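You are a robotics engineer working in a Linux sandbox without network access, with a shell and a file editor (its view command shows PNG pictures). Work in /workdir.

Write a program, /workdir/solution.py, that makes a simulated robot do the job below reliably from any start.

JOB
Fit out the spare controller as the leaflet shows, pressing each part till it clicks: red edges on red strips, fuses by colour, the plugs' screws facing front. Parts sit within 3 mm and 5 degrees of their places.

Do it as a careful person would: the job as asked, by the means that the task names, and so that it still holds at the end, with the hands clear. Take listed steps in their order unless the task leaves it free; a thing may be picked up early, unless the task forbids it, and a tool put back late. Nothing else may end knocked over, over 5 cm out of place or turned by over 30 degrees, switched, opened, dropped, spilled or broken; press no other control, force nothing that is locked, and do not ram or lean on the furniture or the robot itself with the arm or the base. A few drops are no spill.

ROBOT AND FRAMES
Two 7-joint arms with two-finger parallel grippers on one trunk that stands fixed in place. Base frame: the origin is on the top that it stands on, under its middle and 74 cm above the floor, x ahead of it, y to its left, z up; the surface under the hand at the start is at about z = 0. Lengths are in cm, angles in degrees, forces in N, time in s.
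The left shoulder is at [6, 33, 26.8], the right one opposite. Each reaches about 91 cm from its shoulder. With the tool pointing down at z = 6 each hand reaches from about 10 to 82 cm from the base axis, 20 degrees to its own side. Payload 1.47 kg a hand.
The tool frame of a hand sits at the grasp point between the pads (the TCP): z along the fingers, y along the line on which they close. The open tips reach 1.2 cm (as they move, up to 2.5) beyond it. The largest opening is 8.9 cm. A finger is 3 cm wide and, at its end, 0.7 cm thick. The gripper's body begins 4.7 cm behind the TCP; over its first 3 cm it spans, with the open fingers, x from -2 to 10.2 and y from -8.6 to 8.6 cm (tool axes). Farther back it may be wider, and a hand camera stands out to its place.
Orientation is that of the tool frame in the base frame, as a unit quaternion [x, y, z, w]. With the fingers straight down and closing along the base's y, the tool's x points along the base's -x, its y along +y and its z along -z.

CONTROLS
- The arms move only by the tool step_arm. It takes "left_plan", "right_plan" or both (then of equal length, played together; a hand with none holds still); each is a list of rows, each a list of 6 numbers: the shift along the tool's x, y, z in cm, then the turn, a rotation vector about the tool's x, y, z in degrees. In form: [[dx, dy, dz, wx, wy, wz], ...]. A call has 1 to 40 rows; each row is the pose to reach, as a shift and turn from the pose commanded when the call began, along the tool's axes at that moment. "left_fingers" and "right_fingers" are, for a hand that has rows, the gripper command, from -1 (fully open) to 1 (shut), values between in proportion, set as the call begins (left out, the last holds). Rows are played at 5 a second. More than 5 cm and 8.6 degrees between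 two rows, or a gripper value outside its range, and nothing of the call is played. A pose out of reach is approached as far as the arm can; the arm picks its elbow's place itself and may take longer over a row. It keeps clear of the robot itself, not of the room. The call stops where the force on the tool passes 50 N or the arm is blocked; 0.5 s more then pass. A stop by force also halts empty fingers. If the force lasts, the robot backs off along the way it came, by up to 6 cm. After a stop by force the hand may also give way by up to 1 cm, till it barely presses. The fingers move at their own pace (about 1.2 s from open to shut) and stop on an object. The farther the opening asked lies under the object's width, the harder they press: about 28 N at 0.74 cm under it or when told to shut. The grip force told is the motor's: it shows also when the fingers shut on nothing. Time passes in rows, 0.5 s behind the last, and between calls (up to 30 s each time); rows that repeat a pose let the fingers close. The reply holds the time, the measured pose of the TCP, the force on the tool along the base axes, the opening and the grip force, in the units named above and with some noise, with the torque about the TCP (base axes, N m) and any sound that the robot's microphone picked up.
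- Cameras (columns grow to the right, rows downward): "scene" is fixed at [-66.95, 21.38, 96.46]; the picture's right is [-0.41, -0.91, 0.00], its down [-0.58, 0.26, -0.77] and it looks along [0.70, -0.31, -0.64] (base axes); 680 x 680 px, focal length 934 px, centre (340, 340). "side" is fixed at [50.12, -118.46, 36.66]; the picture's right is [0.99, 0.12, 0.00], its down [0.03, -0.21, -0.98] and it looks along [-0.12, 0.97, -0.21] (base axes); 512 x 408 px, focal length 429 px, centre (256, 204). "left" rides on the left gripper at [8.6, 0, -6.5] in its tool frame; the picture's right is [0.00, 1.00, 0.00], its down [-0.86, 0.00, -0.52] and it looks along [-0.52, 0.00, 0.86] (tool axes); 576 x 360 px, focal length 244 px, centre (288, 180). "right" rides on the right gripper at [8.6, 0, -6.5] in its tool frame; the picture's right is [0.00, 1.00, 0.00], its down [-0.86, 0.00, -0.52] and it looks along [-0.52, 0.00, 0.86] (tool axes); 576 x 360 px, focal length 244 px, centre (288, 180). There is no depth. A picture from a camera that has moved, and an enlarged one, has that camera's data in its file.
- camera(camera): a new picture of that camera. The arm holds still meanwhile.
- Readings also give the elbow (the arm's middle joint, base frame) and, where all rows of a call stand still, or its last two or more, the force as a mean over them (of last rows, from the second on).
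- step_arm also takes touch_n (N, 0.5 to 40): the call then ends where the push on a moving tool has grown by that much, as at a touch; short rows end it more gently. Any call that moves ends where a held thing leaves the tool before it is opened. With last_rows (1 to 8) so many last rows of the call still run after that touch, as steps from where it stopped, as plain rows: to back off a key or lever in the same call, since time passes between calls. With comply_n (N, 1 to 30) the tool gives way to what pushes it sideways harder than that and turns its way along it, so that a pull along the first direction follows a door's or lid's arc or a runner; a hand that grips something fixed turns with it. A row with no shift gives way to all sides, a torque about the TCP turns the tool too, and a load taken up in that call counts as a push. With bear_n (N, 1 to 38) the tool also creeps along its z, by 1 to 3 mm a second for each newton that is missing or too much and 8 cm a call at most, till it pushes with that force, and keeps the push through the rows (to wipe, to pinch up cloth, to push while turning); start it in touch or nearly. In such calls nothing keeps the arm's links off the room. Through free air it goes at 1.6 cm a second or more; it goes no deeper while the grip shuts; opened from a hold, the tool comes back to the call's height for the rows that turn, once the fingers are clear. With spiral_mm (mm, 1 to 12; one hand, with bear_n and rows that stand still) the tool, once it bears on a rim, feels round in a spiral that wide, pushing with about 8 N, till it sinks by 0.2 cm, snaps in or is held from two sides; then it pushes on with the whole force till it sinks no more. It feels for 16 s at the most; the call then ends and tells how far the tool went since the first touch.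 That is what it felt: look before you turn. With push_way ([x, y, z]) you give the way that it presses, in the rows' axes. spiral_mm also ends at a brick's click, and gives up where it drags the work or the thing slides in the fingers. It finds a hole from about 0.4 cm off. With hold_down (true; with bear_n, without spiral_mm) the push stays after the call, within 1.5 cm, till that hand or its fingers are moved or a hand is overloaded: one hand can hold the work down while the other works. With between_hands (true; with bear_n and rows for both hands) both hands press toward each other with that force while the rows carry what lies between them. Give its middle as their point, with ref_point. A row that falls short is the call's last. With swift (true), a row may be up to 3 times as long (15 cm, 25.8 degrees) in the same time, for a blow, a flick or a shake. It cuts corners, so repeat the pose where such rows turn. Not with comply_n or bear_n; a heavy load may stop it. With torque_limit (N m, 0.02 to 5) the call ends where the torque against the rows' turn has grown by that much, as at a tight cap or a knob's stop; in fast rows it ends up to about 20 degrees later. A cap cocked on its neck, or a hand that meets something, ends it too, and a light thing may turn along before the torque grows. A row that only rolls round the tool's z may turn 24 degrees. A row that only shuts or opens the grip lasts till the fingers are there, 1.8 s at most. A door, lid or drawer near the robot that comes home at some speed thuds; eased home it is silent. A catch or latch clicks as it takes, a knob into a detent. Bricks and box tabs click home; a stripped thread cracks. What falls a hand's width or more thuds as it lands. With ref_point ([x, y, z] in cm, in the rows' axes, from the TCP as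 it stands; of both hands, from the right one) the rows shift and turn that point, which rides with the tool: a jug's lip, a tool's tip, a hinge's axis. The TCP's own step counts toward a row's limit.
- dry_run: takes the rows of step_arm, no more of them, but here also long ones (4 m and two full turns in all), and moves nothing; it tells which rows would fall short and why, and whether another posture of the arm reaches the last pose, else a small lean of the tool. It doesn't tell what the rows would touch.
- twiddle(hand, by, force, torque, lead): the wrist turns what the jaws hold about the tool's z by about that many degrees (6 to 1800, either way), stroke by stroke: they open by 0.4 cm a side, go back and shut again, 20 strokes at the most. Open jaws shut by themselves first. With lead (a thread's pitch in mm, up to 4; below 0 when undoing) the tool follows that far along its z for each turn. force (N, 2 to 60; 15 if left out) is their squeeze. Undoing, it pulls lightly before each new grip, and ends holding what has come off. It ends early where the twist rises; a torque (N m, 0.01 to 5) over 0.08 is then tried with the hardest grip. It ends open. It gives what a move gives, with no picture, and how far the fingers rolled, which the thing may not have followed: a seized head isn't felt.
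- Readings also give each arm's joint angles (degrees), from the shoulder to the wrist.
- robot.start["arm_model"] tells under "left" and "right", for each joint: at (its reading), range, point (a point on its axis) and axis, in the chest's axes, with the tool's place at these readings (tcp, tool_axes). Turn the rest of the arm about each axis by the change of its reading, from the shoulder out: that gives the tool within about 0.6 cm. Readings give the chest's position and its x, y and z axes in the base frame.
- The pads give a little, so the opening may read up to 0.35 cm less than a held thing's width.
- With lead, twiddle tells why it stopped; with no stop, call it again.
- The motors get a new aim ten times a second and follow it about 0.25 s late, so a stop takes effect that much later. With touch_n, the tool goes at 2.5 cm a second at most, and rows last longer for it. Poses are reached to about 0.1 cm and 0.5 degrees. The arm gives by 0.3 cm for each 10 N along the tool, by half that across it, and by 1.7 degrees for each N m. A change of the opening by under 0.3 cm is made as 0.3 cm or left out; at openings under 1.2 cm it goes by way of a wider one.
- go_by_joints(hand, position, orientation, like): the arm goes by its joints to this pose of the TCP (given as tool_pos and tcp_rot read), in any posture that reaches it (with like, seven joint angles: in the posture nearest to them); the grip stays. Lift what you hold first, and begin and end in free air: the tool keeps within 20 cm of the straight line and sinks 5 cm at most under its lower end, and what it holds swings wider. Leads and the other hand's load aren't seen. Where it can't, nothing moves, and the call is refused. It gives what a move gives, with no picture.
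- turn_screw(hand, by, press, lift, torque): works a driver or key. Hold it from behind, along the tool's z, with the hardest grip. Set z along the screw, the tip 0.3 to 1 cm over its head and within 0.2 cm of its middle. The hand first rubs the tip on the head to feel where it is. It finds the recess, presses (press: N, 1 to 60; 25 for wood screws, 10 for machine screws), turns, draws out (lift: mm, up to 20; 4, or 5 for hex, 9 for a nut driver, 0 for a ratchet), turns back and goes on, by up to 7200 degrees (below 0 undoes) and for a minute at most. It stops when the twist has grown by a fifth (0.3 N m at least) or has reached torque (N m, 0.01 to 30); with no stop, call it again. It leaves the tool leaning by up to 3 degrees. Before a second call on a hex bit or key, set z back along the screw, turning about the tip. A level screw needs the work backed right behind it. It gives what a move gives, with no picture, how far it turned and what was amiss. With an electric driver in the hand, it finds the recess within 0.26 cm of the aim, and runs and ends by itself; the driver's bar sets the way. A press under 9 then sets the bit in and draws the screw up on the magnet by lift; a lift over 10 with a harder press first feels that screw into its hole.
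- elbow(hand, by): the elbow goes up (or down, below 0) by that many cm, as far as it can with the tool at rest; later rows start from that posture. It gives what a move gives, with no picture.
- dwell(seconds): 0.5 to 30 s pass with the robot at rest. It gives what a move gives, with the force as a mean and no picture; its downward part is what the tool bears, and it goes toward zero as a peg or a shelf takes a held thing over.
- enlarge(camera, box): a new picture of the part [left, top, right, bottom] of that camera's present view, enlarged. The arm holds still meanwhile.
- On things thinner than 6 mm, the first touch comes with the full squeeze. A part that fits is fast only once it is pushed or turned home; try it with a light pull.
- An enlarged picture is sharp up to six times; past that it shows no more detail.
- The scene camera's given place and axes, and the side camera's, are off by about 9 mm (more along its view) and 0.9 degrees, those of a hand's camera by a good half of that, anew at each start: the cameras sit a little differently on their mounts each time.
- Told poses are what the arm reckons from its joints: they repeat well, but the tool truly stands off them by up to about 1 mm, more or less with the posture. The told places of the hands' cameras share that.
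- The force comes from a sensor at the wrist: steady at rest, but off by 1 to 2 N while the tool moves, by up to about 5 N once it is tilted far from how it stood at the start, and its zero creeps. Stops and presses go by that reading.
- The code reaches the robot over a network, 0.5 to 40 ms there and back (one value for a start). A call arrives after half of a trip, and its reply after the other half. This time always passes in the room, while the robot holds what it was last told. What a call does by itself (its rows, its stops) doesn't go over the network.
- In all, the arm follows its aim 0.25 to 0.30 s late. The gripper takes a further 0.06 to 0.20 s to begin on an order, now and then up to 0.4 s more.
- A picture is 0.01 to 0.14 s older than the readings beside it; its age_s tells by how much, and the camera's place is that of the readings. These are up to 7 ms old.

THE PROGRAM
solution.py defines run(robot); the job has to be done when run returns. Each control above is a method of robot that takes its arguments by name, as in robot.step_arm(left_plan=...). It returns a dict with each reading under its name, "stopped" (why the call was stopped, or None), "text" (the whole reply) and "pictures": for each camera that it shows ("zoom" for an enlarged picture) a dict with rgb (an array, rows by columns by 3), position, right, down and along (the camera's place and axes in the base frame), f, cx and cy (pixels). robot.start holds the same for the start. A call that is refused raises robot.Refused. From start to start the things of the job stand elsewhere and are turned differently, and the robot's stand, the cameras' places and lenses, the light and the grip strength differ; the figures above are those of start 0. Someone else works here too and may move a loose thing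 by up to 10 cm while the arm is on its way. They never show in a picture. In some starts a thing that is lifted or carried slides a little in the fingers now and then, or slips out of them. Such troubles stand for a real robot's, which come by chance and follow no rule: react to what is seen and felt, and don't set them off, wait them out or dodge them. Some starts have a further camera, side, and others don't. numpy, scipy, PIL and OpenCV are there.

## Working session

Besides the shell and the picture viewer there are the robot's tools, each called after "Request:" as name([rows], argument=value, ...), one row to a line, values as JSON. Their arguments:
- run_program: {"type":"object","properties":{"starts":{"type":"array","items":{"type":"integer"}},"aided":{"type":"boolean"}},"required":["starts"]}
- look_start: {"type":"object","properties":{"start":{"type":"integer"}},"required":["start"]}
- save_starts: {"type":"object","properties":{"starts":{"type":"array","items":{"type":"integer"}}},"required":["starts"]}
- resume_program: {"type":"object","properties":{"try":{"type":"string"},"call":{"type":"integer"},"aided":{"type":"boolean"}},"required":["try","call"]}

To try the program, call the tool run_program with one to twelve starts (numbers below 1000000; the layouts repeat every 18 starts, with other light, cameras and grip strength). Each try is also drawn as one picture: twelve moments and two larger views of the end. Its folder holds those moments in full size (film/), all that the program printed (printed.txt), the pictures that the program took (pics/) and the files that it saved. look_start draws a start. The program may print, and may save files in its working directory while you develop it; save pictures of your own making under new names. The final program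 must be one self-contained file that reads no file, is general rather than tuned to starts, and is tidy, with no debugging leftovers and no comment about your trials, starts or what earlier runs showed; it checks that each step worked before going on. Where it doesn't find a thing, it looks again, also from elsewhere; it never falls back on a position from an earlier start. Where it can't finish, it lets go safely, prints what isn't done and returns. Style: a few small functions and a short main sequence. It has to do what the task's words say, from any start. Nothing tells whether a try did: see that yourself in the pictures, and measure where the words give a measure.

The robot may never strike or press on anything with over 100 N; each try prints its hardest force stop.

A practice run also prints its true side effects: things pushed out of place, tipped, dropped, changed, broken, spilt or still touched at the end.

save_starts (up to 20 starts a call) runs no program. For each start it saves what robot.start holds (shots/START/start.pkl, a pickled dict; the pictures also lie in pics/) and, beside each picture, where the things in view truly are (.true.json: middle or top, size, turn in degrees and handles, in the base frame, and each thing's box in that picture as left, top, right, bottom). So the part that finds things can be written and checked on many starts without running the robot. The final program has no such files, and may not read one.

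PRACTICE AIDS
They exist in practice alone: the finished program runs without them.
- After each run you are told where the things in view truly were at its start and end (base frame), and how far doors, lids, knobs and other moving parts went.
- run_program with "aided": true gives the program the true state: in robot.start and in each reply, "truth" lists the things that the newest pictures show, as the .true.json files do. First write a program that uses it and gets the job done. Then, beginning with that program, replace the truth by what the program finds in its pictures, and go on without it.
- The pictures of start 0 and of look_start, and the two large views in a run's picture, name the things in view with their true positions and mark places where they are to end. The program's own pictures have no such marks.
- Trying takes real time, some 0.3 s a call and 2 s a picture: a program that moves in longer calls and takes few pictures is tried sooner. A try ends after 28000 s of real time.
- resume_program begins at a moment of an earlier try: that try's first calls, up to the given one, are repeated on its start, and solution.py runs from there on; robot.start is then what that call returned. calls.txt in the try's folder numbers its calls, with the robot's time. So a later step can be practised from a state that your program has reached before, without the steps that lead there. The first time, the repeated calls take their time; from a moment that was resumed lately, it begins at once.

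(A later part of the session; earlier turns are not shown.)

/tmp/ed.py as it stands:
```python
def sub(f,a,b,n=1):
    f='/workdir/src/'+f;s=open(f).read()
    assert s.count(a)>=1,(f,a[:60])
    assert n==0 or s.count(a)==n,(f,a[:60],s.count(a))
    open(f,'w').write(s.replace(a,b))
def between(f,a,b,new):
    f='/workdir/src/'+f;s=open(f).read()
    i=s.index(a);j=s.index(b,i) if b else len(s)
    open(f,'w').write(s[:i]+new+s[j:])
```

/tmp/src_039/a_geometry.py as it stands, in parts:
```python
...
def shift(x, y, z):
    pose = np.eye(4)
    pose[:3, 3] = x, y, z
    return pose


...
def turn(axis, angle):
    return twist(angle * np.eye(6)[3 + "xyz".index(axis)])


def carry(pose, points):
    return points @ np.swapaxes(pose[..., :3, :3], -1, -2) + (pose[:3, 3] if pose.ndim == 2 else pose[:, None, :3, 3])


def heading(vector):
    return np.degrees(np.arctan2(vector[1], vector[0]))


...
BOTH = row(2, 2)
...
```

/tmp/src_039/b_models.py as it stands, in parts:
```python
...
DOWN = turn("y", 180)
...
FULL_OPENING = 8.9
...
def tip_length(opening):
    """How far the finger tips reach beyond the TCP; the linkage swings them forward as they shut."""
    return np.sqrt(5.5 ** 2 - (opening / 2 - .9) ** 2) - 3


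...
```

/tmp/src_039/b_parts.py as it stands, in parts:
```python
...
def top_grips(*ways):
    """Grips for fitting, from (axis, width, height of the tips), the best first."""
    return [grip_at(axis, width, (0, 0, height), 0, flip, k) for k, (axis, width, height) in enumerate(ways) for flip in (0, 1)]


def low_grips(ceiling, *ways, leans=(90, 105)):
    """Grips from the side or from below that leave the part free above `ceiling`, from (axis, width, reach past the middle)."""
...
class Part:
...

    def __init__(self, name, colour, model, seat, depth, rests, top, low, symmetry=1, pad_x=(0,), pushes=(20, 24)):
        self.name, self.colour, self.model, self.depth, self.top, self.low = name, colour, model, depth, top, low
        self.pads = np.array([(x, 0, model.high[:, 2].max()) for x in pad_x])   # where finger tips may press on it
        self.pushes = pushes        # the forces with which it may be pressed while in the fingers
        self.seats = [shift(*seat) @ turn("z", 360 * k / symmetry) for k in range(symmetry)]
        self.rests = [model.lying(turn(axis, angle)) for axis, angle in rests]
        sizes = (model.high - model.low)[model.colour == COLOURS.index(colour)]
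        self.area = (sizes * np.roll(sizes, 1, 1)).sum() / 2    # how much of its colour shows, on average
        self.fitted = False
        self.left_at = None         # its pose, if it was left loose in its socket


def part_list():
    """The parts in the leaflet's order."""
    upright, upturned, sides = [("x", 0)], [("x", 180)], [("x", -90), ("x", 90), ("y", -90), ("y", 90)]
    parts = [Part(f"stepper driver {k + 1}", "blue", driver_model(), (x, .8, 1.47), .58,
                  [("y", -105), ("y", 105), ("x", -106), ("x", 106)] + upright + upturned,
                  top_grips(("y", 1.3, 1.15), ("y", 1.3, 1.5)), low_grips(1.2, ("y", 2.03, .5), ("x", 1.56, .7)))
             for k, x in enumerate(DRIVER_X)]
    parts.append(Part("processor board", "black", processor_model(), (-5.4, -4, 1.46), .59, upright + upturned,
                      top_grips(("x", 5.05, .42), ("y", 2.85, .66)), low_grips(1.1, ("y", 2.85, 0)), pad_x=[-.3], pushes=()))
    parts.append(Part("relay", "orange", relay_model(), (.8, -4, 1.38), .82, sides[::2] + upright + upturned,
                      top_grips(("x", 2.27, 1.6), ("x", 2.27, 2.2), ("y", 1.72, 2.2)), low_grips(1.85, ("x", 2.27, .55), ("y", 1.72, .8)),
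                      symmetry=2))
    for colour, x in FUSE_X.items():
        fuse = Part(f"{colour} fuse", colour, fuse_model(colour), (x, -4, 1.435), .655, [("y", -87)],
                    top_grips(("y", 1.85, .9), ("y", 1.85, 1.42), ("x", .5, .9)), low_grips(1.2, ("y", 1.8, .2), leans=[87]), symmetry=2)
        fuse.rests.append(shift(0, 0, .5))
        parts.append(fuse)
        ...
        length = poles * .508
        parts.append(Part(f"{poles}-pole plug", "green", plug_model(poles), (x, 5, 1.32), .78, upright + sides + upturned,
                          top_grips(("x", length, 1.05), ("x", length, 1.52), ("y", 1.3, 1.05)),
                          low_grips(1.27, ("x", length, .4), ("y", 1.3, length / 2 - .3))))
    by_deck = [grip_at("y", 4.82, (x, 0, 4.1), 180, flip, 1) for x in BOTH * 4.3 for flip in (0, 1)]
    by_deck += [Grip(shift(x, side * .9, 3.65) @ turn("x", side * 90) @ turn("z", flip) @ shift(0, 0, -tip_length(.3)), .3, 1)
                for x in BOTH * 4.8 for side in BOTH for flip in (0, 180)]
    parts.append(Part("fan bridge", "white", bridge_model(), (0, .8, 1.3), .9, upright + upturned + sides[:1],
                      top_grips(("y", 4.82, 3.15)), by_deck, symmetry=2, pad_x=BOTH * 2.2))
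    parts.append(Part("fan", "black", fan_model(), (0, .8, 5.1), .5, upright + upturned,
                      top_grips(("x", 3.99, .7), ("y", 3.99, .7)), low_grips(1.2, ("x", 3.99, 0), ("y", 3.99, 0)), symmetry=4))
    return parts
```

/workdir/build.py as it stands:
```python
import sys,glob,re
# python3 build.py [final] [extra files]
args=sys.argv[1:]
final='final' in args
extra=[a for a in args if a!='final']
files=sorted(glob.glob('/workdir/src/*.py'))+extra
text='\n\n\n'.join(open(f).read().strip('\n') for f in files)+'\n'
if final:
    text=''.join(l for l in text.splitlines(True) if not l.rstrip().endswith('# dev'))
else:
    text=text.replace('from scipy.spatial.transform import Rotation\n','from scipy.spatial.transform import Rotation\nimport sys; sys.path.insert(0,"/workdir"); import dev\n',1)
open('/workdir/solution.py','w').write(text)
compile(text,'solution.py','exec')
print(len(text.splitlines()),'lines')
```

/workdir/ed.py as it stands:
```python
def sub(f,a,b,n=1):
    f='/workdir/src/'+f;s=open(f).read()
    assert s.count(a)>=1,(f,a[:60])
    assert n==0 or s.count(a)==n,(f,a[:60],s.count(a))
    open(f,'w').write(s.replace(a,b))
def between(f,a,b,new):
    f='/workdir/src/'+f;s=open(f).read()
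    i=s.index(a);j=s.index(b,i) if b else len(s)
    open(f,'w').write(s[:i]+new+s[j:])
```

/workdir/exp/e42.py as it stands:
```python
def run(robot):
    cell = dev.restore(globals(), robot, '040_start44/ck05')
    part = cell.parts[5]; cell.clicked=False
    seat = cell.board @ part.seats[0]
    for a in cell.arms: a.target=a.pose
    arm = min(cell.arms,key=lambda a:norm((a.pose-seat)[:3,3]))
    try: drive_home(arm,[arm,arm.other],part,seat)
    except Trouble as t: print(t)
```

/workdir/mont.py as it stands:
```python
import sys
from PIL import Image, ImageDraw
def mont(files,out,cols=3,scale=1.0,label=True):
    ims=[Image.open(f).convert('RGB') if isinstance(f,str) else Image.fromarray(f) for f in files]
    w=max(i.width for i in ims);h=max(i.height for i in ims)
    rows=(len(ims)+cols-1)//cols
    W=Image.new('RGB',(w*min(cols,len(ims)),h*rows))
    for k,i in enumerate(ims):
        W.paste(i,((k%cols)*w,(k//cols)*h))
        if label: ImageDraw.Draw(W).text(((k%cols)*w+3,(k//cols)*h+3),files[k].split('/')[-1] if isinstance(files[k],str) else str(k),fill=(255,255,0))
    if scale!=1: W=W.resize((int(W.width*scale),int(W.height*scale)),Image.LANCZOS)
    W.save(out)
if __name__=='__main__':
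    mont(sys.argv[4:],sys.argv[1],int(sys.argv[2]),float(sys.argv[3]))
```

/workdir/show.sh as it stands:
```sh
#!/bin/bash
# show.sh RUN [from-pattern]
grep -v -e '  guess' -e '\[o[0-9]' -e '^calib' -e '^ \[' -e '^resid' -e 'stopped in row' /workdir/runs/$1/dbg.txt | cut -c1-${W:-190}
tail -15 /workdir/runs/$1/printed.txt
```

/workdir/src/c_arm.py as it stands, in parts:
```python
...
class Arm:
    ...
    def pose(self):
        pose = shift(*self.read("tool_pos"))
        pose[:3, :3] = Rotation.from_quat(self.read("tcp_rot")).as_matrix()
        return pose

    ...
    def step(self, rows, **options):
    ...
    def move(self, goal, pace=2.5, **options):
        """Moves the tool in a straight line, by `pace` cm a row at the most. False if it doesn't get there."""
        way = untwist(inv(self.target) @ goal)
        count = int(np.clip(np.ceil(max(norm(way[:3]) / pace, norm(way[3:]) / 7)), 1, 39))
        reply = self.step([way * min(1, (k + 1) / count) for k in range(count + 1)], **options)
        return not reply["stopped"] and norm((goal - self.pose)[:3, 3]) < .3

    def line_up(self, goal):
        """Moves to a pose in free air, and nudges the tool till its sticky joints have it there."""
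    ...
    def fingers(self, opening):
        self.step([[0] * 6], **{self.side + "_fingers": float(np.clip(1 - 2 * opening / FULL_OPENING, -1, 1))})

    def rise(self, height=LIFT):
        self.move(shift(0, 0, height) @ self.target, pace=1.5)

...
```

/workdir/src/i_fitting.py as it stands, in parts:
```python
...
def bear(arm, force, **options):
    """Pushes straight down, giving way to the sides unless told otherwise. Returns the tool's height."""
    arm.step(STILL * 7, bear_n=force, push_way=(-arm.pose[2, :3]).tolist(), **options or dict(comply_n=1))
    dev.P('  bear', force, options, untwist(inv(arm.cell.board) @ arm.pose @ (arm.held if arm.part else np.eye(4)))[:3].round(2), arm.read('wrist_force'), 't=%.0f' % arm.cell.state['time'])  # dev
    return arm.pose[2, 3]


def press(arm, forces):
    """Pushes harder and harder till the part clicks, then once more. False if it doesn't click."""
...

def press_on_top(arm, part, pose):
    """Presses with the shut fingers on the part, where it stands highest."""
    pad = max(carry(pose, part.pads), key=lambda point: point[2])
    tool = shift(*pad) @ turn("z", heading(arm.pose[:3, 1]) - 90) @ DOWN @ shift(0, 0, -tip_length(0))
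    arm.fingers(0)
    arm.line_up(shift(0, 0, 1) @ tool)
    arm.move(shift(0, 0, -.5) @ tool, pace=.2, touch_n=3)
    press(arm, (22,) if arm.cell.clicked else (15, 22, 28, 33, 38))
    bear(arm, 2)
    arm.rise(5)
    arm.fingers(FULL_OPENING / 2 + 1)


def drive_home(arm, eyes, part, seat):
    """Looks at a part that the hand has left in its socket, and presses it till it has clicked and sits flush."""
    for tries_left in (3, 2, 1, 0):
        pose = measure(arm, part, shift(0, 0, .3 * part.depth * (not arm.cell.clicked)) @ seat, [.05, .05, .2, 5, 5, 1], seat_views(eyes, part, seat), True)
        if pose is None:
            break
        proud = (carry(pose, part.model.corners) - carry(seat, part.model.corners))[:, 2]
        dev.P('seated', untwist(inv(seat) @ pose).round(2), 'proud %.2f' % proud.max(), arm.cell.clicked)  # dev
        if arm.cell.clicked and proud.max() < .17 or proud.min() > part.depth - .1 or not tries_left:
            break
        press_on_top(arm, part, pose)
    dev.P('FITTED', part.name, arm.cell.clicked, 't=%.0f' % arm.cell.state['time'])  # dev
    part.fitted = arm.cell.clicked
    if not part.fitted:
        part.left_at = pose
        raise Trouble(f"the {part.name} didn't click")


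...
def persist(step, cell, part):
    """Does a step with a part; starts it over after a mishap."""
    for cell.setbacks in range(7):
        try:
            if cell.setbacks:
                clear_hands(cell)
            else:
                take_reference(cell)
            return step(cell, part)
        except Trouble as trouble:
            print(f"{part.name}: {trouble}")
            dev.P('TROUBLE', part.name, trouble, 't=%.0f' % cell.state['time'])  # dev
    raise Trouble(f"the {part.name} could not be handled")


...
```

Request:
resume_program(try="040_start44", call=505)

```text
start 44: the program ran to its end; ended at 887 s after 46 calls; force stops 0; side effects: none; picture: runs/041_start44/film.png
truly, at the start (base frame, cm): stepper driver middle [31.0, 14.4, 0.7], turned -90.0 degrees; stepper driver middle [31.7, 5.8, 0.7], turned -146.0 degrees; stepper driver middle [41.3, -7.4, 0.7], turned -157.0 degrees; stepper driver middle [42.2, 16.6, 0.7], turned -115.0 degrees; stepper driver middle [42.9, 28.6, 0.7], turned -49.0 degrees; processor board middle [38.5, 4.7, 0.7], turned 4.0 degrees; relay middle [34.2, 21.1, 0.9], turned -105.0 degrees; red fuse middle [18.8, -49.4, 0.2], turned 16.0 degrees; yellow fuse middle [42.1, -31.8, 0.2], turned 78.0 degrees; small terminal plug middle [34.5, -28.9, 1.1], turned -101.0 degrees; medium terminal plug middle [39.4, -25.4, 1.1], turned -116.0 degrees; large terminal plug middle [42.2, -14.8, 0.7], turned -107.0 degrees; fan bridge middle [28.1, -18.0, 2.2], turned 174.0 degrees; fan middle [14.3, -24.1, 0.8], turned 20.0 degrees; controller leaflet middle [57.4, -13.0, 13.3], turned -90.0 degrees; fuse holder middle [30.5, -44.5, 0.6], turned -90.0 degrees
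truly, at the end (base frame, cm): stepper driver middle [29.3, -13.0, 2.6], turned -90.0 degrees; stepper driver middle [29.3, -7.4, 2.6], turned -90.0 degrees; stepper driver middle [29.3, -10.2, 2.6], turned -90.0 degrees; stepper driver middle [29.3, -15.8, 2.6], turned -90.0 degrees; stepper driver middle [29.3, -18.6, 2.6], turned -90.0 degrees; processor board middle [24.5, -7.5, 2.4], turned -90.0 degrees; relay middle [34.2, 21.1, 0.9], turned -105.0 degrees; red fuse middle [18.8, -49.4, 0.2], turned 16.0 degrees; yellow fuse middle [42.1, -31.8, 0.2], turned 78.0 degrees; small terminal plug middle [34.5, -28.9, 1.1], turned -101.0 degrees; medium terminal plug middle [39.4, -25.4, 1.1], turned -116.0 degrees; large terminal plug middle [42.2, -14.8, 0.7], turned -107.0 degrees; fan bridge middle [17.9, 18.0, 2.2], turned 54.0 degrees; fan middle [14.3, -24.1, 0.8], turned 20.0 degrees; controller leaflet middle [57.4, -13.0, 13.3], turned -90.0 degrees; fuse holder middle [30.5, -44.5, 0.6], turned -90.0 degrees
the processor board didn't click
```

```bash
cd /workdir; W=160 ./show.sh 041_start44
```

```text
track [[-0.01, -0.04, -0.54, 6.85, 0.05, 1.06], [0.02, -0.06, 0.01, -0.03, -0.04, 0.01], [-0.07, 0.03, 0.0, 0.02, 0.03, -0.04]] [0.707 0.807 0.668 0.821]
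seated [-0.11 -0.01  0.72  0.22  6.84 -1.08] proud 1.02 False
  bear 15 {} [-5.33 -3.93  5.49] [ 0.9  0.4 14. ] t=826
  bear 22 {} [-5.43 -3.89  5.34] [-0.2  1.9 21.9] t=828
  bear 28 {} [-5.45 -3.88  5.32] [ 0.6  1.1 27.6] t=830
  bear 33 {} [-5.47 -3.87  5.31] [ 0.4  1.3 34.2] t=832
  bear 38 {} [-5.5  -3.87  5.29] [-0.6  0.6 38.8] t=834
  bear 2 {} [-5.9  -4.06  5.33] [ 1.  -0.6  2.2] t=836
track [[-0.0, -0.02, -0.14, 8.51, -0.57, 0.23], [0.02, -0.07, -0.01, -0.0, -0.03, 0.01], [-0.07, 0.03, -0.0, 0.03, 0.01, -0.05]] [0.712 0.818 0.723 0.831]
seated [-0.12 -0.    0.31 -0.35  8.52 -0.3 ] proud 0.69 False
  bear 15 {} [-5.52 -3.96  5.33] [-0.9  2.  15.4] t=849
  bear 22 {} [-5.54 -3.97  5.32] [-0.2  0.5 20.9] t=851
  bear 28 {} [-5.55 -3.97  5.32] [ 0.1  1.  27.4] t=853
  bear 33 {} [-5.56 -3.97  5.31] [ 0.7  1.1 33.8] t=855
  bear 38 {} [-5.58 -3.96  5.32] [ 0.4  0.  36.6] t=857
  bear 2 {} [-6.16 -4.26  5.24] [ 0.4 -1.3  1.8] t=859
track [[-0.0, -0.03, -0.14, 8.35, -0.74, 0.29], [0.03, -0.03, -0.01, 0.0, -0.02, 0.0], [-0.07, 0.03, -0.01, 0.02, 0.02, -0.04]] [0.696 0.801 0.698 0.808]
seated [-0.13 -0.    0.31 -0.53  8.36 -0.37] proud 0.68 False
  bear 15 {} [-5.49 -3.96  5.34] [ 0.7  1.8 15.1] t=874
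  bear 22 {} [-5.51 -3.97  5.32] [-0.4  0.4 21.1] t=876
  bear 28 {} [-5.51 -3.97  5.32] [-0.3  0.7 27.6] t=878
  bear 33 {} [-5.53 -3.95  5.31] [-0.2  0.9 34. ] t=880
  bear 38 {} [-5.54 -3.96  5.31] [ 1.1 -0.8 36.1] t=882
  bear 2 {} [-6.14 -4.27  5.22] [ 1.6 -0.6  2. ] t=884
track [[-0.0, -0.03, -0.14, 8.52, -0.62, 0.15], [0.02, -0.05, 0.0, 0.01, -0.02, -0.01], [-0.07, 0.03, -0.0, 0.02, 0.02, -0.03]] [0.698 0.814 0.707 0.823]
seated [-0.13 -0.01  0.31 -0.4   8.53 -0.22] proud 0.69 False
FITTED processor board False t=887
the processor board didn't click
```

```bash
cd /workdir && python3 - <<'E'
from ed import *
sub('i_fitting.py','''def press_on_top(arm, part, pose):
    """Presses with the shut fingers on the part, where it stands highest."""
''','''def press_on_top(arm, part, pose, coax=None):
    """Presses with the shut fingers on the part, where it stands highest; before that they may coax it sideways."""
''')
sub('i_fitting.py','''    press(arm, (22,) if arm.cell.clicked else (15, 22, 28, 33, 38))
''','''    if coax is not None:
        arm.step([[*arm.pose[:3, :3].T @ coax * k / 6, 0, 0, 0] for k in range(1, 7)], bear_n=6)
    press(arm, (22,) if arm.cell.clicked else (15, 22, 28, 33, 38))
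''')
sub('i_fitting.py','''        press_on_top(arm, part, pose)
''','''        jammed = tries_left < 3 and not arm.cell.clicked
        press_on_top(arm, part, pose, (seat - pose)[:3, 3] * [3, 3, 0] if jammed else None)
''')
E
python3 build.py exp/e42.py
```

```text
1706 lines
```

Request:
resume_program(try="040_start44", call=505)

```text
start 44: the program ran to its end; ended at 891 s after 48 calls; force stops 0; side effects: none; picture: runs/042_start44/film.png
truly, at the start (base frame, cm): stepper driver middle [31.0, 14.4, 0.7], turned -90.0 degrees; stepper driver middle [31.7, 5.8, 0.7], turned -146.0 degrees; stepper driver middle [41.3, -7.4, 0.7], turned -157.0 degrees; stepper driver middle [42.2, 16.6, 0.7], turned -115.0 degrees; stepper driver middle [42.9, 28.6, 0.7], turned -49.0 degrees; processor board middle [38.5, 4.7, 0.7], turned 4.0 degrees; relay middle [34.2, 21.1, 0.9], turned -105.0 degrees; red fuse middle [18.8, -49.4, 0.2], turned 16.0 degrees; yellow fuse middle [42.1, -31.8, 0.2], turned 78.0 degrees; small terminal plug middle [34.5, -28.9, 1.1], turned -101.0 degrees; medium terminal plug middle [39.4, -25.4, 1.1], turned -116.0 degrees; large terminal plug middle [42.2, -14.8, 0.7], turned -107.0 degrees; fan bridge middle [28.1, -18.0, 2.2], turned 174.0 degrees; fan middle [14.3, -24.1, 0.8], turned 20.0 degrees; controller leaflet middle [57.4, -13.0, 13.3], turned -90.0 degrees; fuse holder middle [30.5, -44.5, 0.6], turned -90.0 degrees
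truly, at the end (base frame, cm): stepper driver middle [29.3, -13.0, 2.6], turned -90.0 degrees; stepper driver middle [29.3, -7.4, 2.6], turned -90.0 degrees; stepper driver middle [29.3, -10.2, 2.6], turned -90.0 degrees; stepper driver middle [29.3, -15.8, 2.6], turned -90.0 degrees; stepper driver middle [29.3, -18.6, 2.6], turned -90.0 degrees; processor board middle [24.5, -7.6, 2.4], turned -90.0 degrees; relay middle [34.2, 21.1, 0.9], turned -105.0 degrees; red fuse middle [18.8, -49.4, 0.2], turned 16.0 degrees; yellow fuse middle [42.1, -31.8, 0.2], turned 78.0 degrees; small terminal plug middle [34.5, -28.9, 1.1], turned -101.0 degrees; medium terminal plug middle [39.4, -25.4, 1.1], turned -116.0 degrees; large terminal plug middle [42.2, -14.8, 0.7], turned -107.0 degrees; fan bridge middle [17.9, 18.0, 2.2], turned 54.0 degrees; fan middle [14.3, -24.1, 0.8], turned 20.0 degrees; controller leaflet middle [57.4, -13.0, 13.3], turned -90.0 degrees; fuse holder middle [30.5, -44.5, 0.6], turned -90.0 degrees
the processor board didn't click
```

```bash
cd /workdir && W=160 ./show.sh 042_start44 | grep -v ^track; R=runs/042_start44; ls $R | head -20; python3 mont.py v/t2.png 3 1 $R/o001*_0.png $R/o002*_0.png $R/o004*_0.png $R/o001*_1.png $R/o002*_1.png $R/o004*_1.png
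```

```text
seated [-0.11 -0.01  0.72  0.2   6.87 -1.12] proud 1.02 False
  bear 15 {} [-5.33 -3.92  5.48] [-0.9  2.2 15.5] t=828
  bear 22 {} [-5.38 -3.92  5.43] [-0.3  0.6 21. ] t=830
  bear 28 {} [-5.47 -3.92  5.28] [ 0.1  0.9 27.6] t=832
  bear 33 {} [-5.48 -3.9   5.28] [-0.1  0.8 34.1] t=834
  bear 38 {} [-5.49 -3.91  5.27] [ 0.5  0.5 38.8] t=836
  bear 2 {} [-6.15 -4.25  5.21] [ 1.7 -0.6  2.1] t=838
seated [-0.09 -0.    0.3  -0.33  7.63  0.05] proud 0.63 False
  bear 15 {} [-5.37 -3.97  5.31] [-1.   2.5 15.6] t=853
  bear 22 {} [-5.38 -3.96  5.3 ] [ 1.2  1.  21. ] t=855
  bear 28 {} [-5.4  -3.97  5.28] [ 0.1  0.9 27.7] t=856
  bear 33 {} [-5.41 -3.93  5.27] [ 0.7  1.5 34.2] t=858
  bear 38 {} [-5.42 -3.92  5.26] [ 0.   1.3 38.9] t=860
  bear 2 {} [-5.85 -4.15  5.33] [ 0.1 -0.5  2.5] t=862
seated [-0.09 -0.    0.28 -0.17  7.88  0.08] proud 0.63 False
  bear 15 {} [-5.35 -3.94  5.3 ] [-1.   2.2 15.6] t=878
  bear 22 {} [-5.37 -3.94  5.28] [-0.7  2.6 22.3] t=880
  bear 28 {} [-5.38 -3.95  5.28] [ 0.   0.6 27.6] t=882
  bear 33 {} [-5.39 -3.95  5.27] [ 0.5  0.7 34.1] t=884
  bear 38 {} [-5.42 -3.94  5.27] [ 0.9 -0.7 36.2] t=886
  bear 2 {} [-5.83 -4.14  5.34] [ 1.1 -1.2  2. ] t=888
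seated [-0.08  0.    0.28 -0.15  7.8   0.1 ] proud 0.63 False
FITTED processor board False t=891
the processor board didn't click
calls.txt
dbg.txt
film
film.png
o001_track_0.png
o001_track_1.png
o002_track_0.png
o002_track_1.png
o003_track_0.png
o003_track_1.png
o004_track_0.png
o004_track_1.png
pics
printed.txt
solution.py
```

View /workdir/v/t2.png

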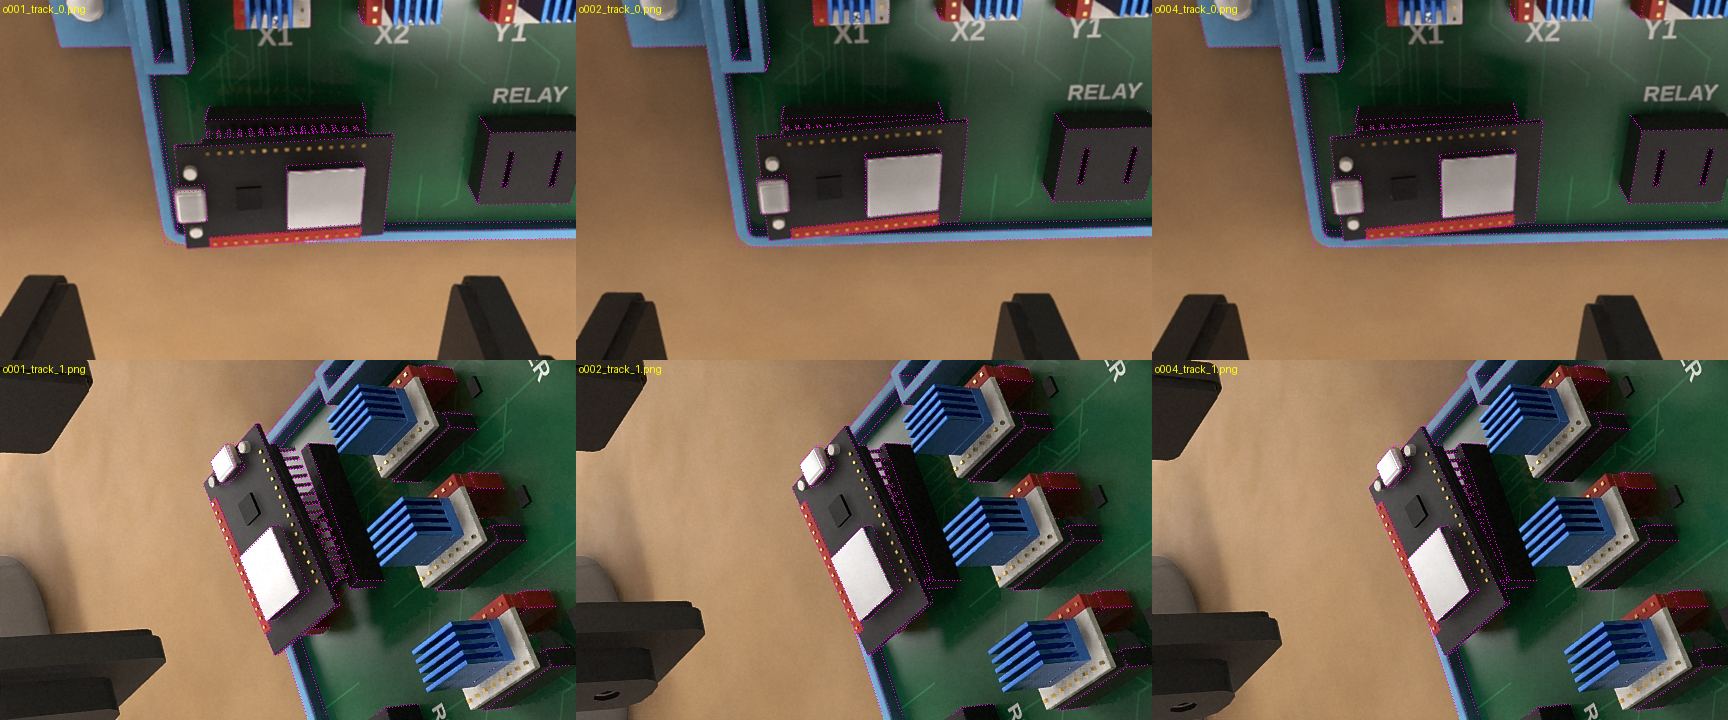

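```bash
cd /workdir && for d in runs/03[3-8]_* runs/040_*; do [ -f $d/dbg.txt ] && awk '/===== processor/,/===== relay/' $d/dbg.txt | python3 -c "
import sys,re
out=[]
for l in sys.stdin:
    m=re.match(r'  bear (\d+) (\{.*?\}) \[\s*(\S+)\s+(\S+)\s+(\S+?)\s*\]',l)
    if m and m[1] not in('2',): out.append(('S' if 'spiral' in m[2] else m[1])+':'+m[5])
    elif 'snap' in l: out.append('SNAP')
    elif l.startswith('seated'):
        v=re.findall(r'-?\d+\.?\d*',l);out.append('[z%s t%s]'%(v[2],v[4]))
    elif l.startswith('TROUBLE'): out.append('!!'+l[38:60].strip()+'\n      ')
if out: print('$d'[5:],' '.join(out))
"; done | cut -c1-330
```

```text
035_start0 5:2. 15:1.9 SNAP 20:1.46 20:1.44
035_start13 5:2.04 15:1.91 20:1.72 SNAP 24:1.34 24:1.33
035_start15 5:2.01 15:1.9 20:1.77 24:1.72 15:5.53 25:5.48 SNAP 32:5.2 32:5.19
035_start6 5:2.05 15:1.96 S:1.84 15:1.82 20:1.8 24:1.64 15:5.42 25:5.38 SNAP 32:5.11 32:5.1
035_start7 5:1.98 15:1.84 20:1.73 SNAP 24:1.49 24:1.47
035_start8 5:2.01 15:1.85 SNAP 20:1.44 20:1.43
038_start19 5:2.01 15:1.93 S:1.94 15:1.84 20:1.71 24:1.19 [z0.4 t11.02] !!board didn't click t=6
       5:2.03 15:1.87 20:1.36 24:1.09 !!board didn't click t=6
       !!board is nowhere to be
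       !!et something on its wa
       !!board is nowhere to be
       !!board is nowhere to be
      
038_start21 5:2.04 15:1.98 S:1.88 15:1.84 20:1.72 24:1.32 [z0.28 t7.79] 15:5.41 22:5.4 SNAP 28:5.09 28:5.09 [z0. t0.08]
038_start22 5:1.96 SNAP 15:1.56 15:1.47 15:1.46 [z0.01 t-0.22]
038_start23 5:2.06 15:1.95 S:1.93 15:1.91 20:1.76 24:1.3 [z0.44 t11.76] !!board didn't click t=7
       5:2.03 15:1.93 S:1.93 15:1.91 20:1.89 24:1.62 [z0.37 t4.66] 15:5.46 22:5.34 28:5.23 SNAP 33:4.91 33:4.89 [z0. t-0.13]
038_start27 5:2.02 15:1.89 20:1.76 24:1.25 [z0.3 t8.46] 15:5.34 22:5.24 SNAP 28:4.91 28:4.89 [z0.01 t-0.12]
038_start28 5:1.97 15:1.76 SNAP 20:1.45 20:1.44 [z0.01 t0.09]
038_start29 5:2.01 15:1.72 SNAP 20:1.45 20:1.45 [z0.04 t0.52]
038_start30 5:2. 15:1.79 SNAP 20:1.46 20:1.45 [z0.02 t-0.24]
038_start32 5:2.06 15:1.86 SNAP 20:1.54 20:1.53 [z0.03 t0.65]
038_start34 5:2.03 15:1.94 S:1.8 15:1.79 20:1.69 SNAP 24:1.36 24:1.35 [z0.02 t0.32]
038_start35 5:2.04 15:1.9 20:1.37 24:1.22 [z0.39 t10.94] !!board didn't click t=8
       5:2.01 15:1.94 S:1.79 15:1.78 20:1.66 24:1.22 [z0.36 t10.17] !!board didn't click t=9
       5:2.08 15:2.01 S:1.97 15:1.92 20:1.8 24:1.35 [z0.39 t9.42] !!board didn't click t=1
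       5:2.02 15:1.97 S:1.94 15:1.92 5:2.02 15:1.95 S:1.93 15:1.91 20:1.83 24:1.68 [z0.34 t3.16] 15:5.39 22:5.3 SNAP 28:4.94 28:4.86 [z0. t-0.12]
040_start37 5:2.03 15:1.94 S:1.92 15:1.9 [z0.49 t5.7] 15:5.45 22:5.32 SNAP 28:4.89 28:4.88 [z-0. t-0.22]
040_start38 5:2.05 15:1.96 S:1.8 15:1.77 [z0.29 t-1.07] 15:5.33 22:5.22 SNAP 28:4.84 28:4.83 [z0. t0.09]
040_start40 5:2.01 15:1.82 [z0.25 t0.7] SNAP 15:5.07 15:5.05 [z0.01 t-0.03]
040_start41 5:2.01 15:1.91 [z0.46 t12.89] 15:5.36 22:5.24 28:5.2 33:5.17 38:5.15 [z0.27 t7.54] 15:5.3 22:5.22 28:5.19 33:5.18 38:5.17 [z0.26 t7.09] 15:5.27 22:5.18 SNAP 28:4.89 28:4.87 [z-0. t-0.21]
040_start42 5:2.04 15:1.95 S:1.79 15:1.78 [z0.37 t-1.99] 15:5.48 22:5.35 28:5.25 SNAP 33:4.94 33:4.93 [z0.01 t0.21]
040_start43 5:2.05 15:1.98 S:1.82 15:1.82 [z0.36 t0.69] 15:5.45 22:5.4 SNAP 28:5.11 28:5.1 [z0. t-0.17]
040_start44 5:2.05 15:2.03 S:1.91 15:1.9 [z0.72 t21.08] !!board didn't click t=8
       5:2.01 15:1.97 S:1.96 15:1.93 5:2.06 15:1.98 S:2. 15:1.94 5:2.04 15:1.94 S:1.99 15:1.95 !!board doesn't go into
       5:2. 15:1.86 [z0.71 t20.49] !!board didn't click t=1
       5:2.04 15:2. S:1.88 15:1.77 [z0.35 t0.34] 15:5.28 22:5.24 28:5.11 SNAP 33:4.81 33:4.8 [z0.01 t0.02]
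040_start45 5:2.02 15:1.81 [z0.35 t-1.17] 15:5.34 SNAP 22:4.97 22:4.96 [z0. t-0.32]
```

```bash
cd /workdir && cp -r src /tmp/src_042 && python3 - <<'E'
from ed import *
between('i_fitting.py','def press_on_top(','def drive_home','''def press_on_top(arm, part, pose):
    """Presses with the finger tips on the part; on a long part they stand apart, to keep it level."""
    tool = shift(*carry(pose, part.pad)) @ turn("z", heading(arm.pose[:3, 1]) - 90) @ DOWN @ shift(0, 0, -tip_length(part.span))
    arm.fingers(part.span)
    arm.line_up(shift(0, 0, 1.2) @ tool)
    arm.move(shift(0, 0, -.5) @ tool, pace=.2, touch_n=3)
    press(arm, (22,) if arm.cell.clicked else (15, 22, 28, 33, 38))
    bear(arm, 2)
    arm.rise(5)
    arm.fingers(FULL_OPENING / 2 + 1)


''')
sub('i_fitting.py','''        jammed = tries_left < 3 and not arm.cell.clicked
        press_on_top(arm, part, pose, (seat - pose)[:3, 3] * [3, 3, 0] if jammed else None)
''','''        press_on_top(arm, part, pose)
''')
sub('b_parts.py','''symmetry=1, pad_x=(0,), pushes=(20, 24)):''','''symmetry=1, pad_x=0, span=0, pushes=(20, 24)):''')
sub('b_parts.py','''        self.pads = np.array([(x, 0, model.high[:, 2].max()) for x in pad_x])   # where finger tips may press on it
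''','''        self.pad = np.array([pad_x, 0, model.high[:, 2].max()])     # where finger tips may press on it ...
        self.span = span            # ... and how far apart
''')
sub('b_parts.py','''top_grips(("x", 5.05, .42), ("y", 2.85, .66)), low_grips(1.1, ("y", 2.85, 0)), pad_x=[-.3], pushes=()))''','''top_grips(("x", 5.05, .42)), low_grips(1.1, ("y", 2.85, 0)), pad_x=-.4, span=3, pushes=()))''')
sub('b_parts.py','''symmetry=2, pad_x=BOTH * 2.2))''','''symmetry=2, span=3.7))''')
E
python3 build.py exp/e42.py; awk '/===== processor/,/===== relay/' runs/040_start41/dbg.txt | grep -e 'bear 2 ' | head -1; awk '$2>855 && $2<868' runs/040_start41/calls.txt
```

```text
1703 lines
  bear 2 {} [-5.41 -3.98  1.91] [-0.2  2.2  2.1] t=859
491 855.2 s step_arm
492 857.2 s step_arm
493 859.2 s step_arm
494 860.3 s step_arm
495 861.9 s step_arm
496 861.9 s enlarge
497 861.9 s enlarge
498 866.6 s step_arm
499 867.8 s step_arm
```

Request:
resume_program(try="040_start44", call=505)

```text
start 44: the program ran to its end; ended at 838 s after 14 calls; force stops 0; side effects: none; picture: runs/043_start44/film.png
truly, at the start (base frame, cm): stepper driver middle [31.0, 14.4, 0.7], turned -90.0 degrees; stepper driver middle [31.7, 5.8, 0.7], turned -146.0 degrees; stepper driver middle [41.3, -7.4, 0.7], turned -157.0 degrees; stepper driver middle [42.2, 16.6, 0.7], turned -115.0 degrees; stepper driver middle [42.9, 28.6, 0.7], turned -49.0 degrees; processor board middle [38.5, 4.7, 0.7], turned 4.0 degrees; relay middle [34.2, 21.1, 0.9], turned -105.0 degrees; red fuse middle [18.8, -49.4, 0.2], turned 16.0 degrees; yellow fuse middle [42.1, -31.8, 0.2], turned 78.0 degrees; small terminal plug middle [34.5, -28.9, 1.1], turned -101.0 degrees; medium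 terminal plug middle [39.4, -25.4, 1.1], turned -116.0 degrees; large terminal plug middle [42.2, -14.8, 0.7], turned -107.0 degrees; fan bridge middle [28.1, -18.0, 2.2], turned 174.0 degrees; fan middle [14.3, -24.1, 0.8], turned 20.0 degrees; controller leaflet middle [57.4, -13.0, 13.3], turned -90.0 degrees; fuse holder middle [30.5, -44.5, 0.6], turned -90.0 degrees
truly, at the end (base frame, cm): stepper driver middle [29.3, -13.0, 2.6], turned -90.0 degrees; stepper driver middle [29.3, -7.4, 2.6], turned -90.0 degrees; stepper driver middle [29.3, -10.2, 2.6], turned -90.0 degrees; stepper driver middle [29.3, -15.8, 2.6], turned -90.0 degrees; stepper driver middle [29.3, -18.6, 2.6], turned -90.0 degrees; processor board middle [24.5, -7.6, 2.1], turned -91.0 degrees; relay middle [34.2, 21.1, 0.9], turned -105.0 degrees; red fuse middle [18.8, -49.4, 0.2], turned 16.0 degrees; yellow fuse middle [42.1, -31.8, 0.2], turned 78.0 degrees; small terminal plug middle [34.5, -28.9, 1.1], turned -101.0 degrees; medium terminal plug middle [39.4, -25.4, 1.1], turned -116.0 degrees; large terminal plug middle [42.2, -14.8, 0.7], turned -107.0 degrees; fan bridge middle [17.9, 18.0, 2.2], turned 54.0 degrees; fan middle [14.3, -24.1, 0.8], turned 20.0 degrees; controller leaflet middle [57.4, -13.0, 13.3], turned -90.0 degrees; fuse holder middle [30.5, -44.5, 0.6], turned -90.0 degrees
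```

```bash
cd /workdir && W=160 ./show.sh 043_start44 | grep -v ^track; sed -i 's/040_start44/040_start41/' exp/e42.py; python3 build.py exp/e42.py
```

```text
seated [-0.11 -0.01  0.72  0.19  6.86 -1.11] proud 1.02 False
  bear 15 {} [-5.51 -4.04  5.53] [-0.8  0.7 14.6] t=827
  bear 22 {} [-5.27 -4.01  5.22] [-0.9  1.1 23. ] t=829
  bear 28 {} [-4.89 -4.04  4.94] [0.2 1.6 0.6] t=832
  bear 28 {} [-4.84 -4.02  4.8 ] [ 0.   3.1 27.3] t=834
  bear 2 {} [-5.06 -4.12  4.85] [-0.2  0.6 -0.4] t=836
seated [ 0.01  0.01  0.01  0.12 -0.11 -0.43] proud 0.02 True
FITTED processor board True t=838
1703 lines
```

Request:
resume_program(try="040_start41", call=497)

```text
start 41: the program ran to its end; ended at 878 s after 17 calls; force stops 0; side effects: none; picture: runs/044_start41/film.png
truly, at the start (base frame, cm): stepper driver middle [30.3, 8.8, 0.7], turned 111.0 degrees; stepper driver middle [30.4, 1.4, 0.7], turned -35.0 degrees; stepper driver middle [24.7, 25.7, 0.7], turned 80.0 degrees; stepper driver middle [46.5, 18.0, 0.7], turned -19.0 degrees; stepper driver middle [27.3, 19.7, 0.7], turned 171.0 degrees; processor board middle [39.5, 28.7, 0.7], turned -144.0 degrees; relay middle [32.4, 13.9, 0.9], turned -31.0 degrees; red fuse middle [29.7, -46.1, 1.4], turned -79.0 degrees; yellow fuse middle [28.9, -42.2, 1.4], turned -79.0 degrees; small terminal plug middle [17.5, -28.4, 1.1], turned -98.0 degrees; medium terminal plug middle [17.2, -14.3, 1.1], turned -73.0 degrees; large terminal plug middle [32.9, -27.9, 1.1], turned -99.0 degrees; fan bridge middle [52.3, -42.4, 2.2], turned 133.0 degrees; fan middle [36.7, -51.2, 0.8], turned 121.0 degrees; controller leaflet middle [53.6, -9.3, 13.3], turned -90.0 degrees; fuse holder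 middle [29.3, -44.1, 0.6], turned -79.0 degrees
truly, at the end (base frame, cm): stepper driver middle [29.3, -13.0, 2.6], turned -90.0 degrees; stepper driver middle [29.3, -7.4, 2.6], turned -90.0 degrees; stepper driver middle [29.3, -18.6, 2.6], turned -90.0 degrees; stepper driver middle [29.3, -10.2, 2.9], turned -90.0 degrees; processor board middle [24.5, -7.5, 2.1], turned -90.0 degrees; relay middle [32.4, 13.9, 0.9], turned -31.0 degrees; red fuse middle [29.7, -46.1, 1.4], turned -79.0 degrees; yellow fuse middle [28.9, -42.2, 1.4], turned -79.0 degrees; small terminal plug middle [17.5, -28.4, 1.1], turned -98.0 degrees; medium terminal plug middle [17.2, -14.3, 1.1], turned -73.0 degrees; large terminal plug middle [32.9, -27.9, 1.1], turned -99.0 degrees; fan bridge middle [52.3, -42.4, 2.2], turned 133.0 degrees; fan middle [36.7, -51.2, 0.8], turned 121.0 degrees; controller leaflet middle [53.6, -9.3, 13.3], turned -90.0 degrees; fuse holder middle [29.3, -44.1, 0.6], turned -79.0 degrees
```

```bash
cd /workdir && W=160 ./show.sh 044_start41 | grep -v ^track; W=160 ./show.sh 040_start41 | awk '/===== stepper driver 2/,/===== stepper driver 3/' | grep -v ^facing | tail -22; R=runs/044_start41; python3 mont.py v/t2.png 2 1 $R/o001*_0.png $R/o002*_0.png  $R/o001*_1.png $R/o002*_1.png
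```

```text
seated [-0.02  0.    0.36  0.32 -0.24  0.18] proud 0.38 False
  bear 15 {} [-5.88 -3.96  5.5 ] [-0.5  0.3 14.8] t=870
   ~ step_arm #448 t=871.8 ['heard: snap']
  bear 22 {} [-5.89 -3.96  5.18] [-0.7 -1.9 24. ] t=872
  bear 22 {} [-5.87 -3.96  5.18] [-2.5  0.3 22.9] t=874
  bear 2 {} [-5.58 -4.19  5.26] [-0.7 -0.1  0.3] t=875
seated [-0.01 -0.01 -0.01  0.19 -0.37  0.15] proud 0.01 True
FITTED processor board True t=878
hover left [-0.   -0.   -0.02 -0.21  0.27 -0.14] share 0.72 tilt 1
grasp 2.04 2.03 22.4 [0.1 0.3 0.3]
REFUSED left [  3.1   0.4  15.5 137.5 -13.6 -23.8 -30.1] [  2.415  28.477  36.985 128.021 -30.237 -64.429 -38.539]
track [[-0.01, -0.05, 0.06, -0.26, 0.26, 0.21], [0.0, -0.0, 0.0, -0.0, -0.0, 0.0], [-0.02, 0.09, -0.01, 0.0, 0.0, 0.0]] [0.932 0.756]
take 1.27 1.3 [-0.9 -0.5  0.2] [0.9 0.2 0.2] [0. 0. 0. 0. 0. 0.]
REFUSED right [ 25.5  -7.9   6.6 154.6 -33.3 -13.1  45.8] [ 44.338 -16.378   0.037 155.993  -0.299  40.165 134.665]
track [[0.1, -0.06, -0.0, 1.4, 0.14, 0.44], [0.0, -0.0, -0.0, 0.0, 0.0, 0.0]] [0.962]
watch True hidden 0.29 own 0.25 bearing -31
track [[0.05, -0.02, -0.0, -1.66, 0.32, -0.46], [-0.0, 0.02, 0.0, 0.03, 0.04, -0.02], [-0.0, 0.03, -0.0, 0.09, 0.07, -0.02]] [0.736 0.804 0.704 0.737]
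track [[0.0, -0.01, -0.01, -0.31, 0.35, 0.09], [-0.03, 0.02, 0.01, 0.04, 0.02, -0.02], [-0.0, 0.04, -0.0, 0.1, 0.07, -0.02]] [0.814 0.789 0.673 0.748]
lined [ 0.   -0.03  0.78 -0.3   0.07 -0.17] rim 0.58 seat [-2.8   0.8   1.47]
  bear 5 {} [-2.81  0.87  1.99] [-1.7 -0.7  6.1] t=330
  bear 15 {} [-2.8   0.83  1.91] [-0.4 -0.2 14.6] t=332
  bear 20 {} [-2.81  0.83  1.77] [ 0.3 -1.2 19. ] t=334
   ~ step_arm #227 t=335.4 ['heard: snap']
  bear 24 {} [-2.82  0.84  1.45] [ 1.6  0.8 18.5] t=335
  bear 24 {} [-2.81  0.86  1.42] [ 0.1  1.3 22.9] t=337
  bear 2 {} [-2.8   0.84  1.42] [2.4 0.8 1.8] t=339
track [[0.02, -0.0, -0.01, -0.23, 1.96, -0.08], [-0.02, -0.01, 0.0, 0.01, 0.03, -0.01], [-0.01, 0.03, -0.0, 0.1, 0.05, -0.01]] [0.72  0.823 0.754 0.771]
seated [ 0.05 -0.    0.01 -0.23 -1.96  0.05] proud 0.04 True
FITTED stepper driver 2 True t=342
===== stepper driver 3 t=342.2 cpu 94
```

View /workdir/v/t2.png

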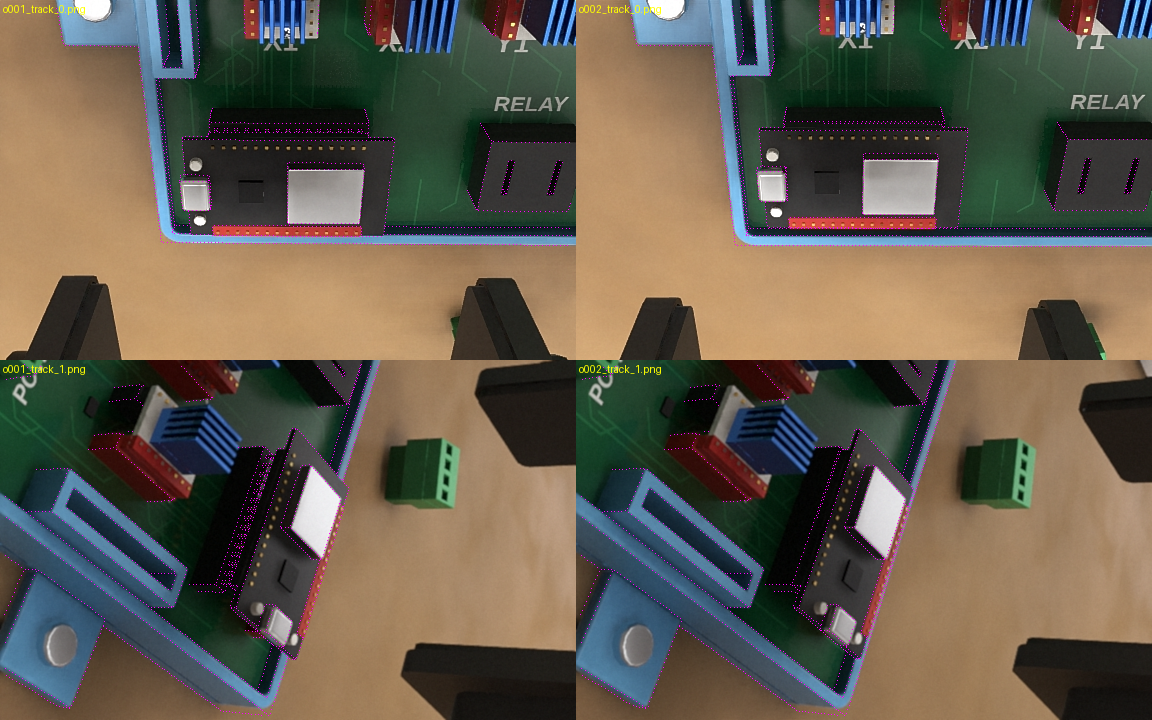

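```bash
cd /workdir && sed -i 's/for cell.setbacks in range(7):/for cell.setbacks in range(10):/' src/i_fitting.py && grep -n 'setbacks' src/*.py && python3 build.py
```

```text
src/c_arm.py:193:        cost += self.cell.random.random(len(q)) * self.cell.setbacks
src/e_cell.py:20:        self.setbacks = 0                   # failed attempts at the present part; they make the plans vary
src/g_finding.py:88:    for any_tilt in (False, True)[:1 + (cell.setbacks > 1 and bool(near))]:
src/g_finding.py:133:    found = search_controller(cell, part) if cell.setbacks and cell.reference else None
src/h_handling.py:123:    return sorted(grips, key=lambda grip: grip.cost + cell.random.random() * cell.setbacks)
src/i_fitting.py:140:    for cell.setbacks in range(10):
src/i_fitting.py:142:            if cell.setbacks:
1693 lines
```

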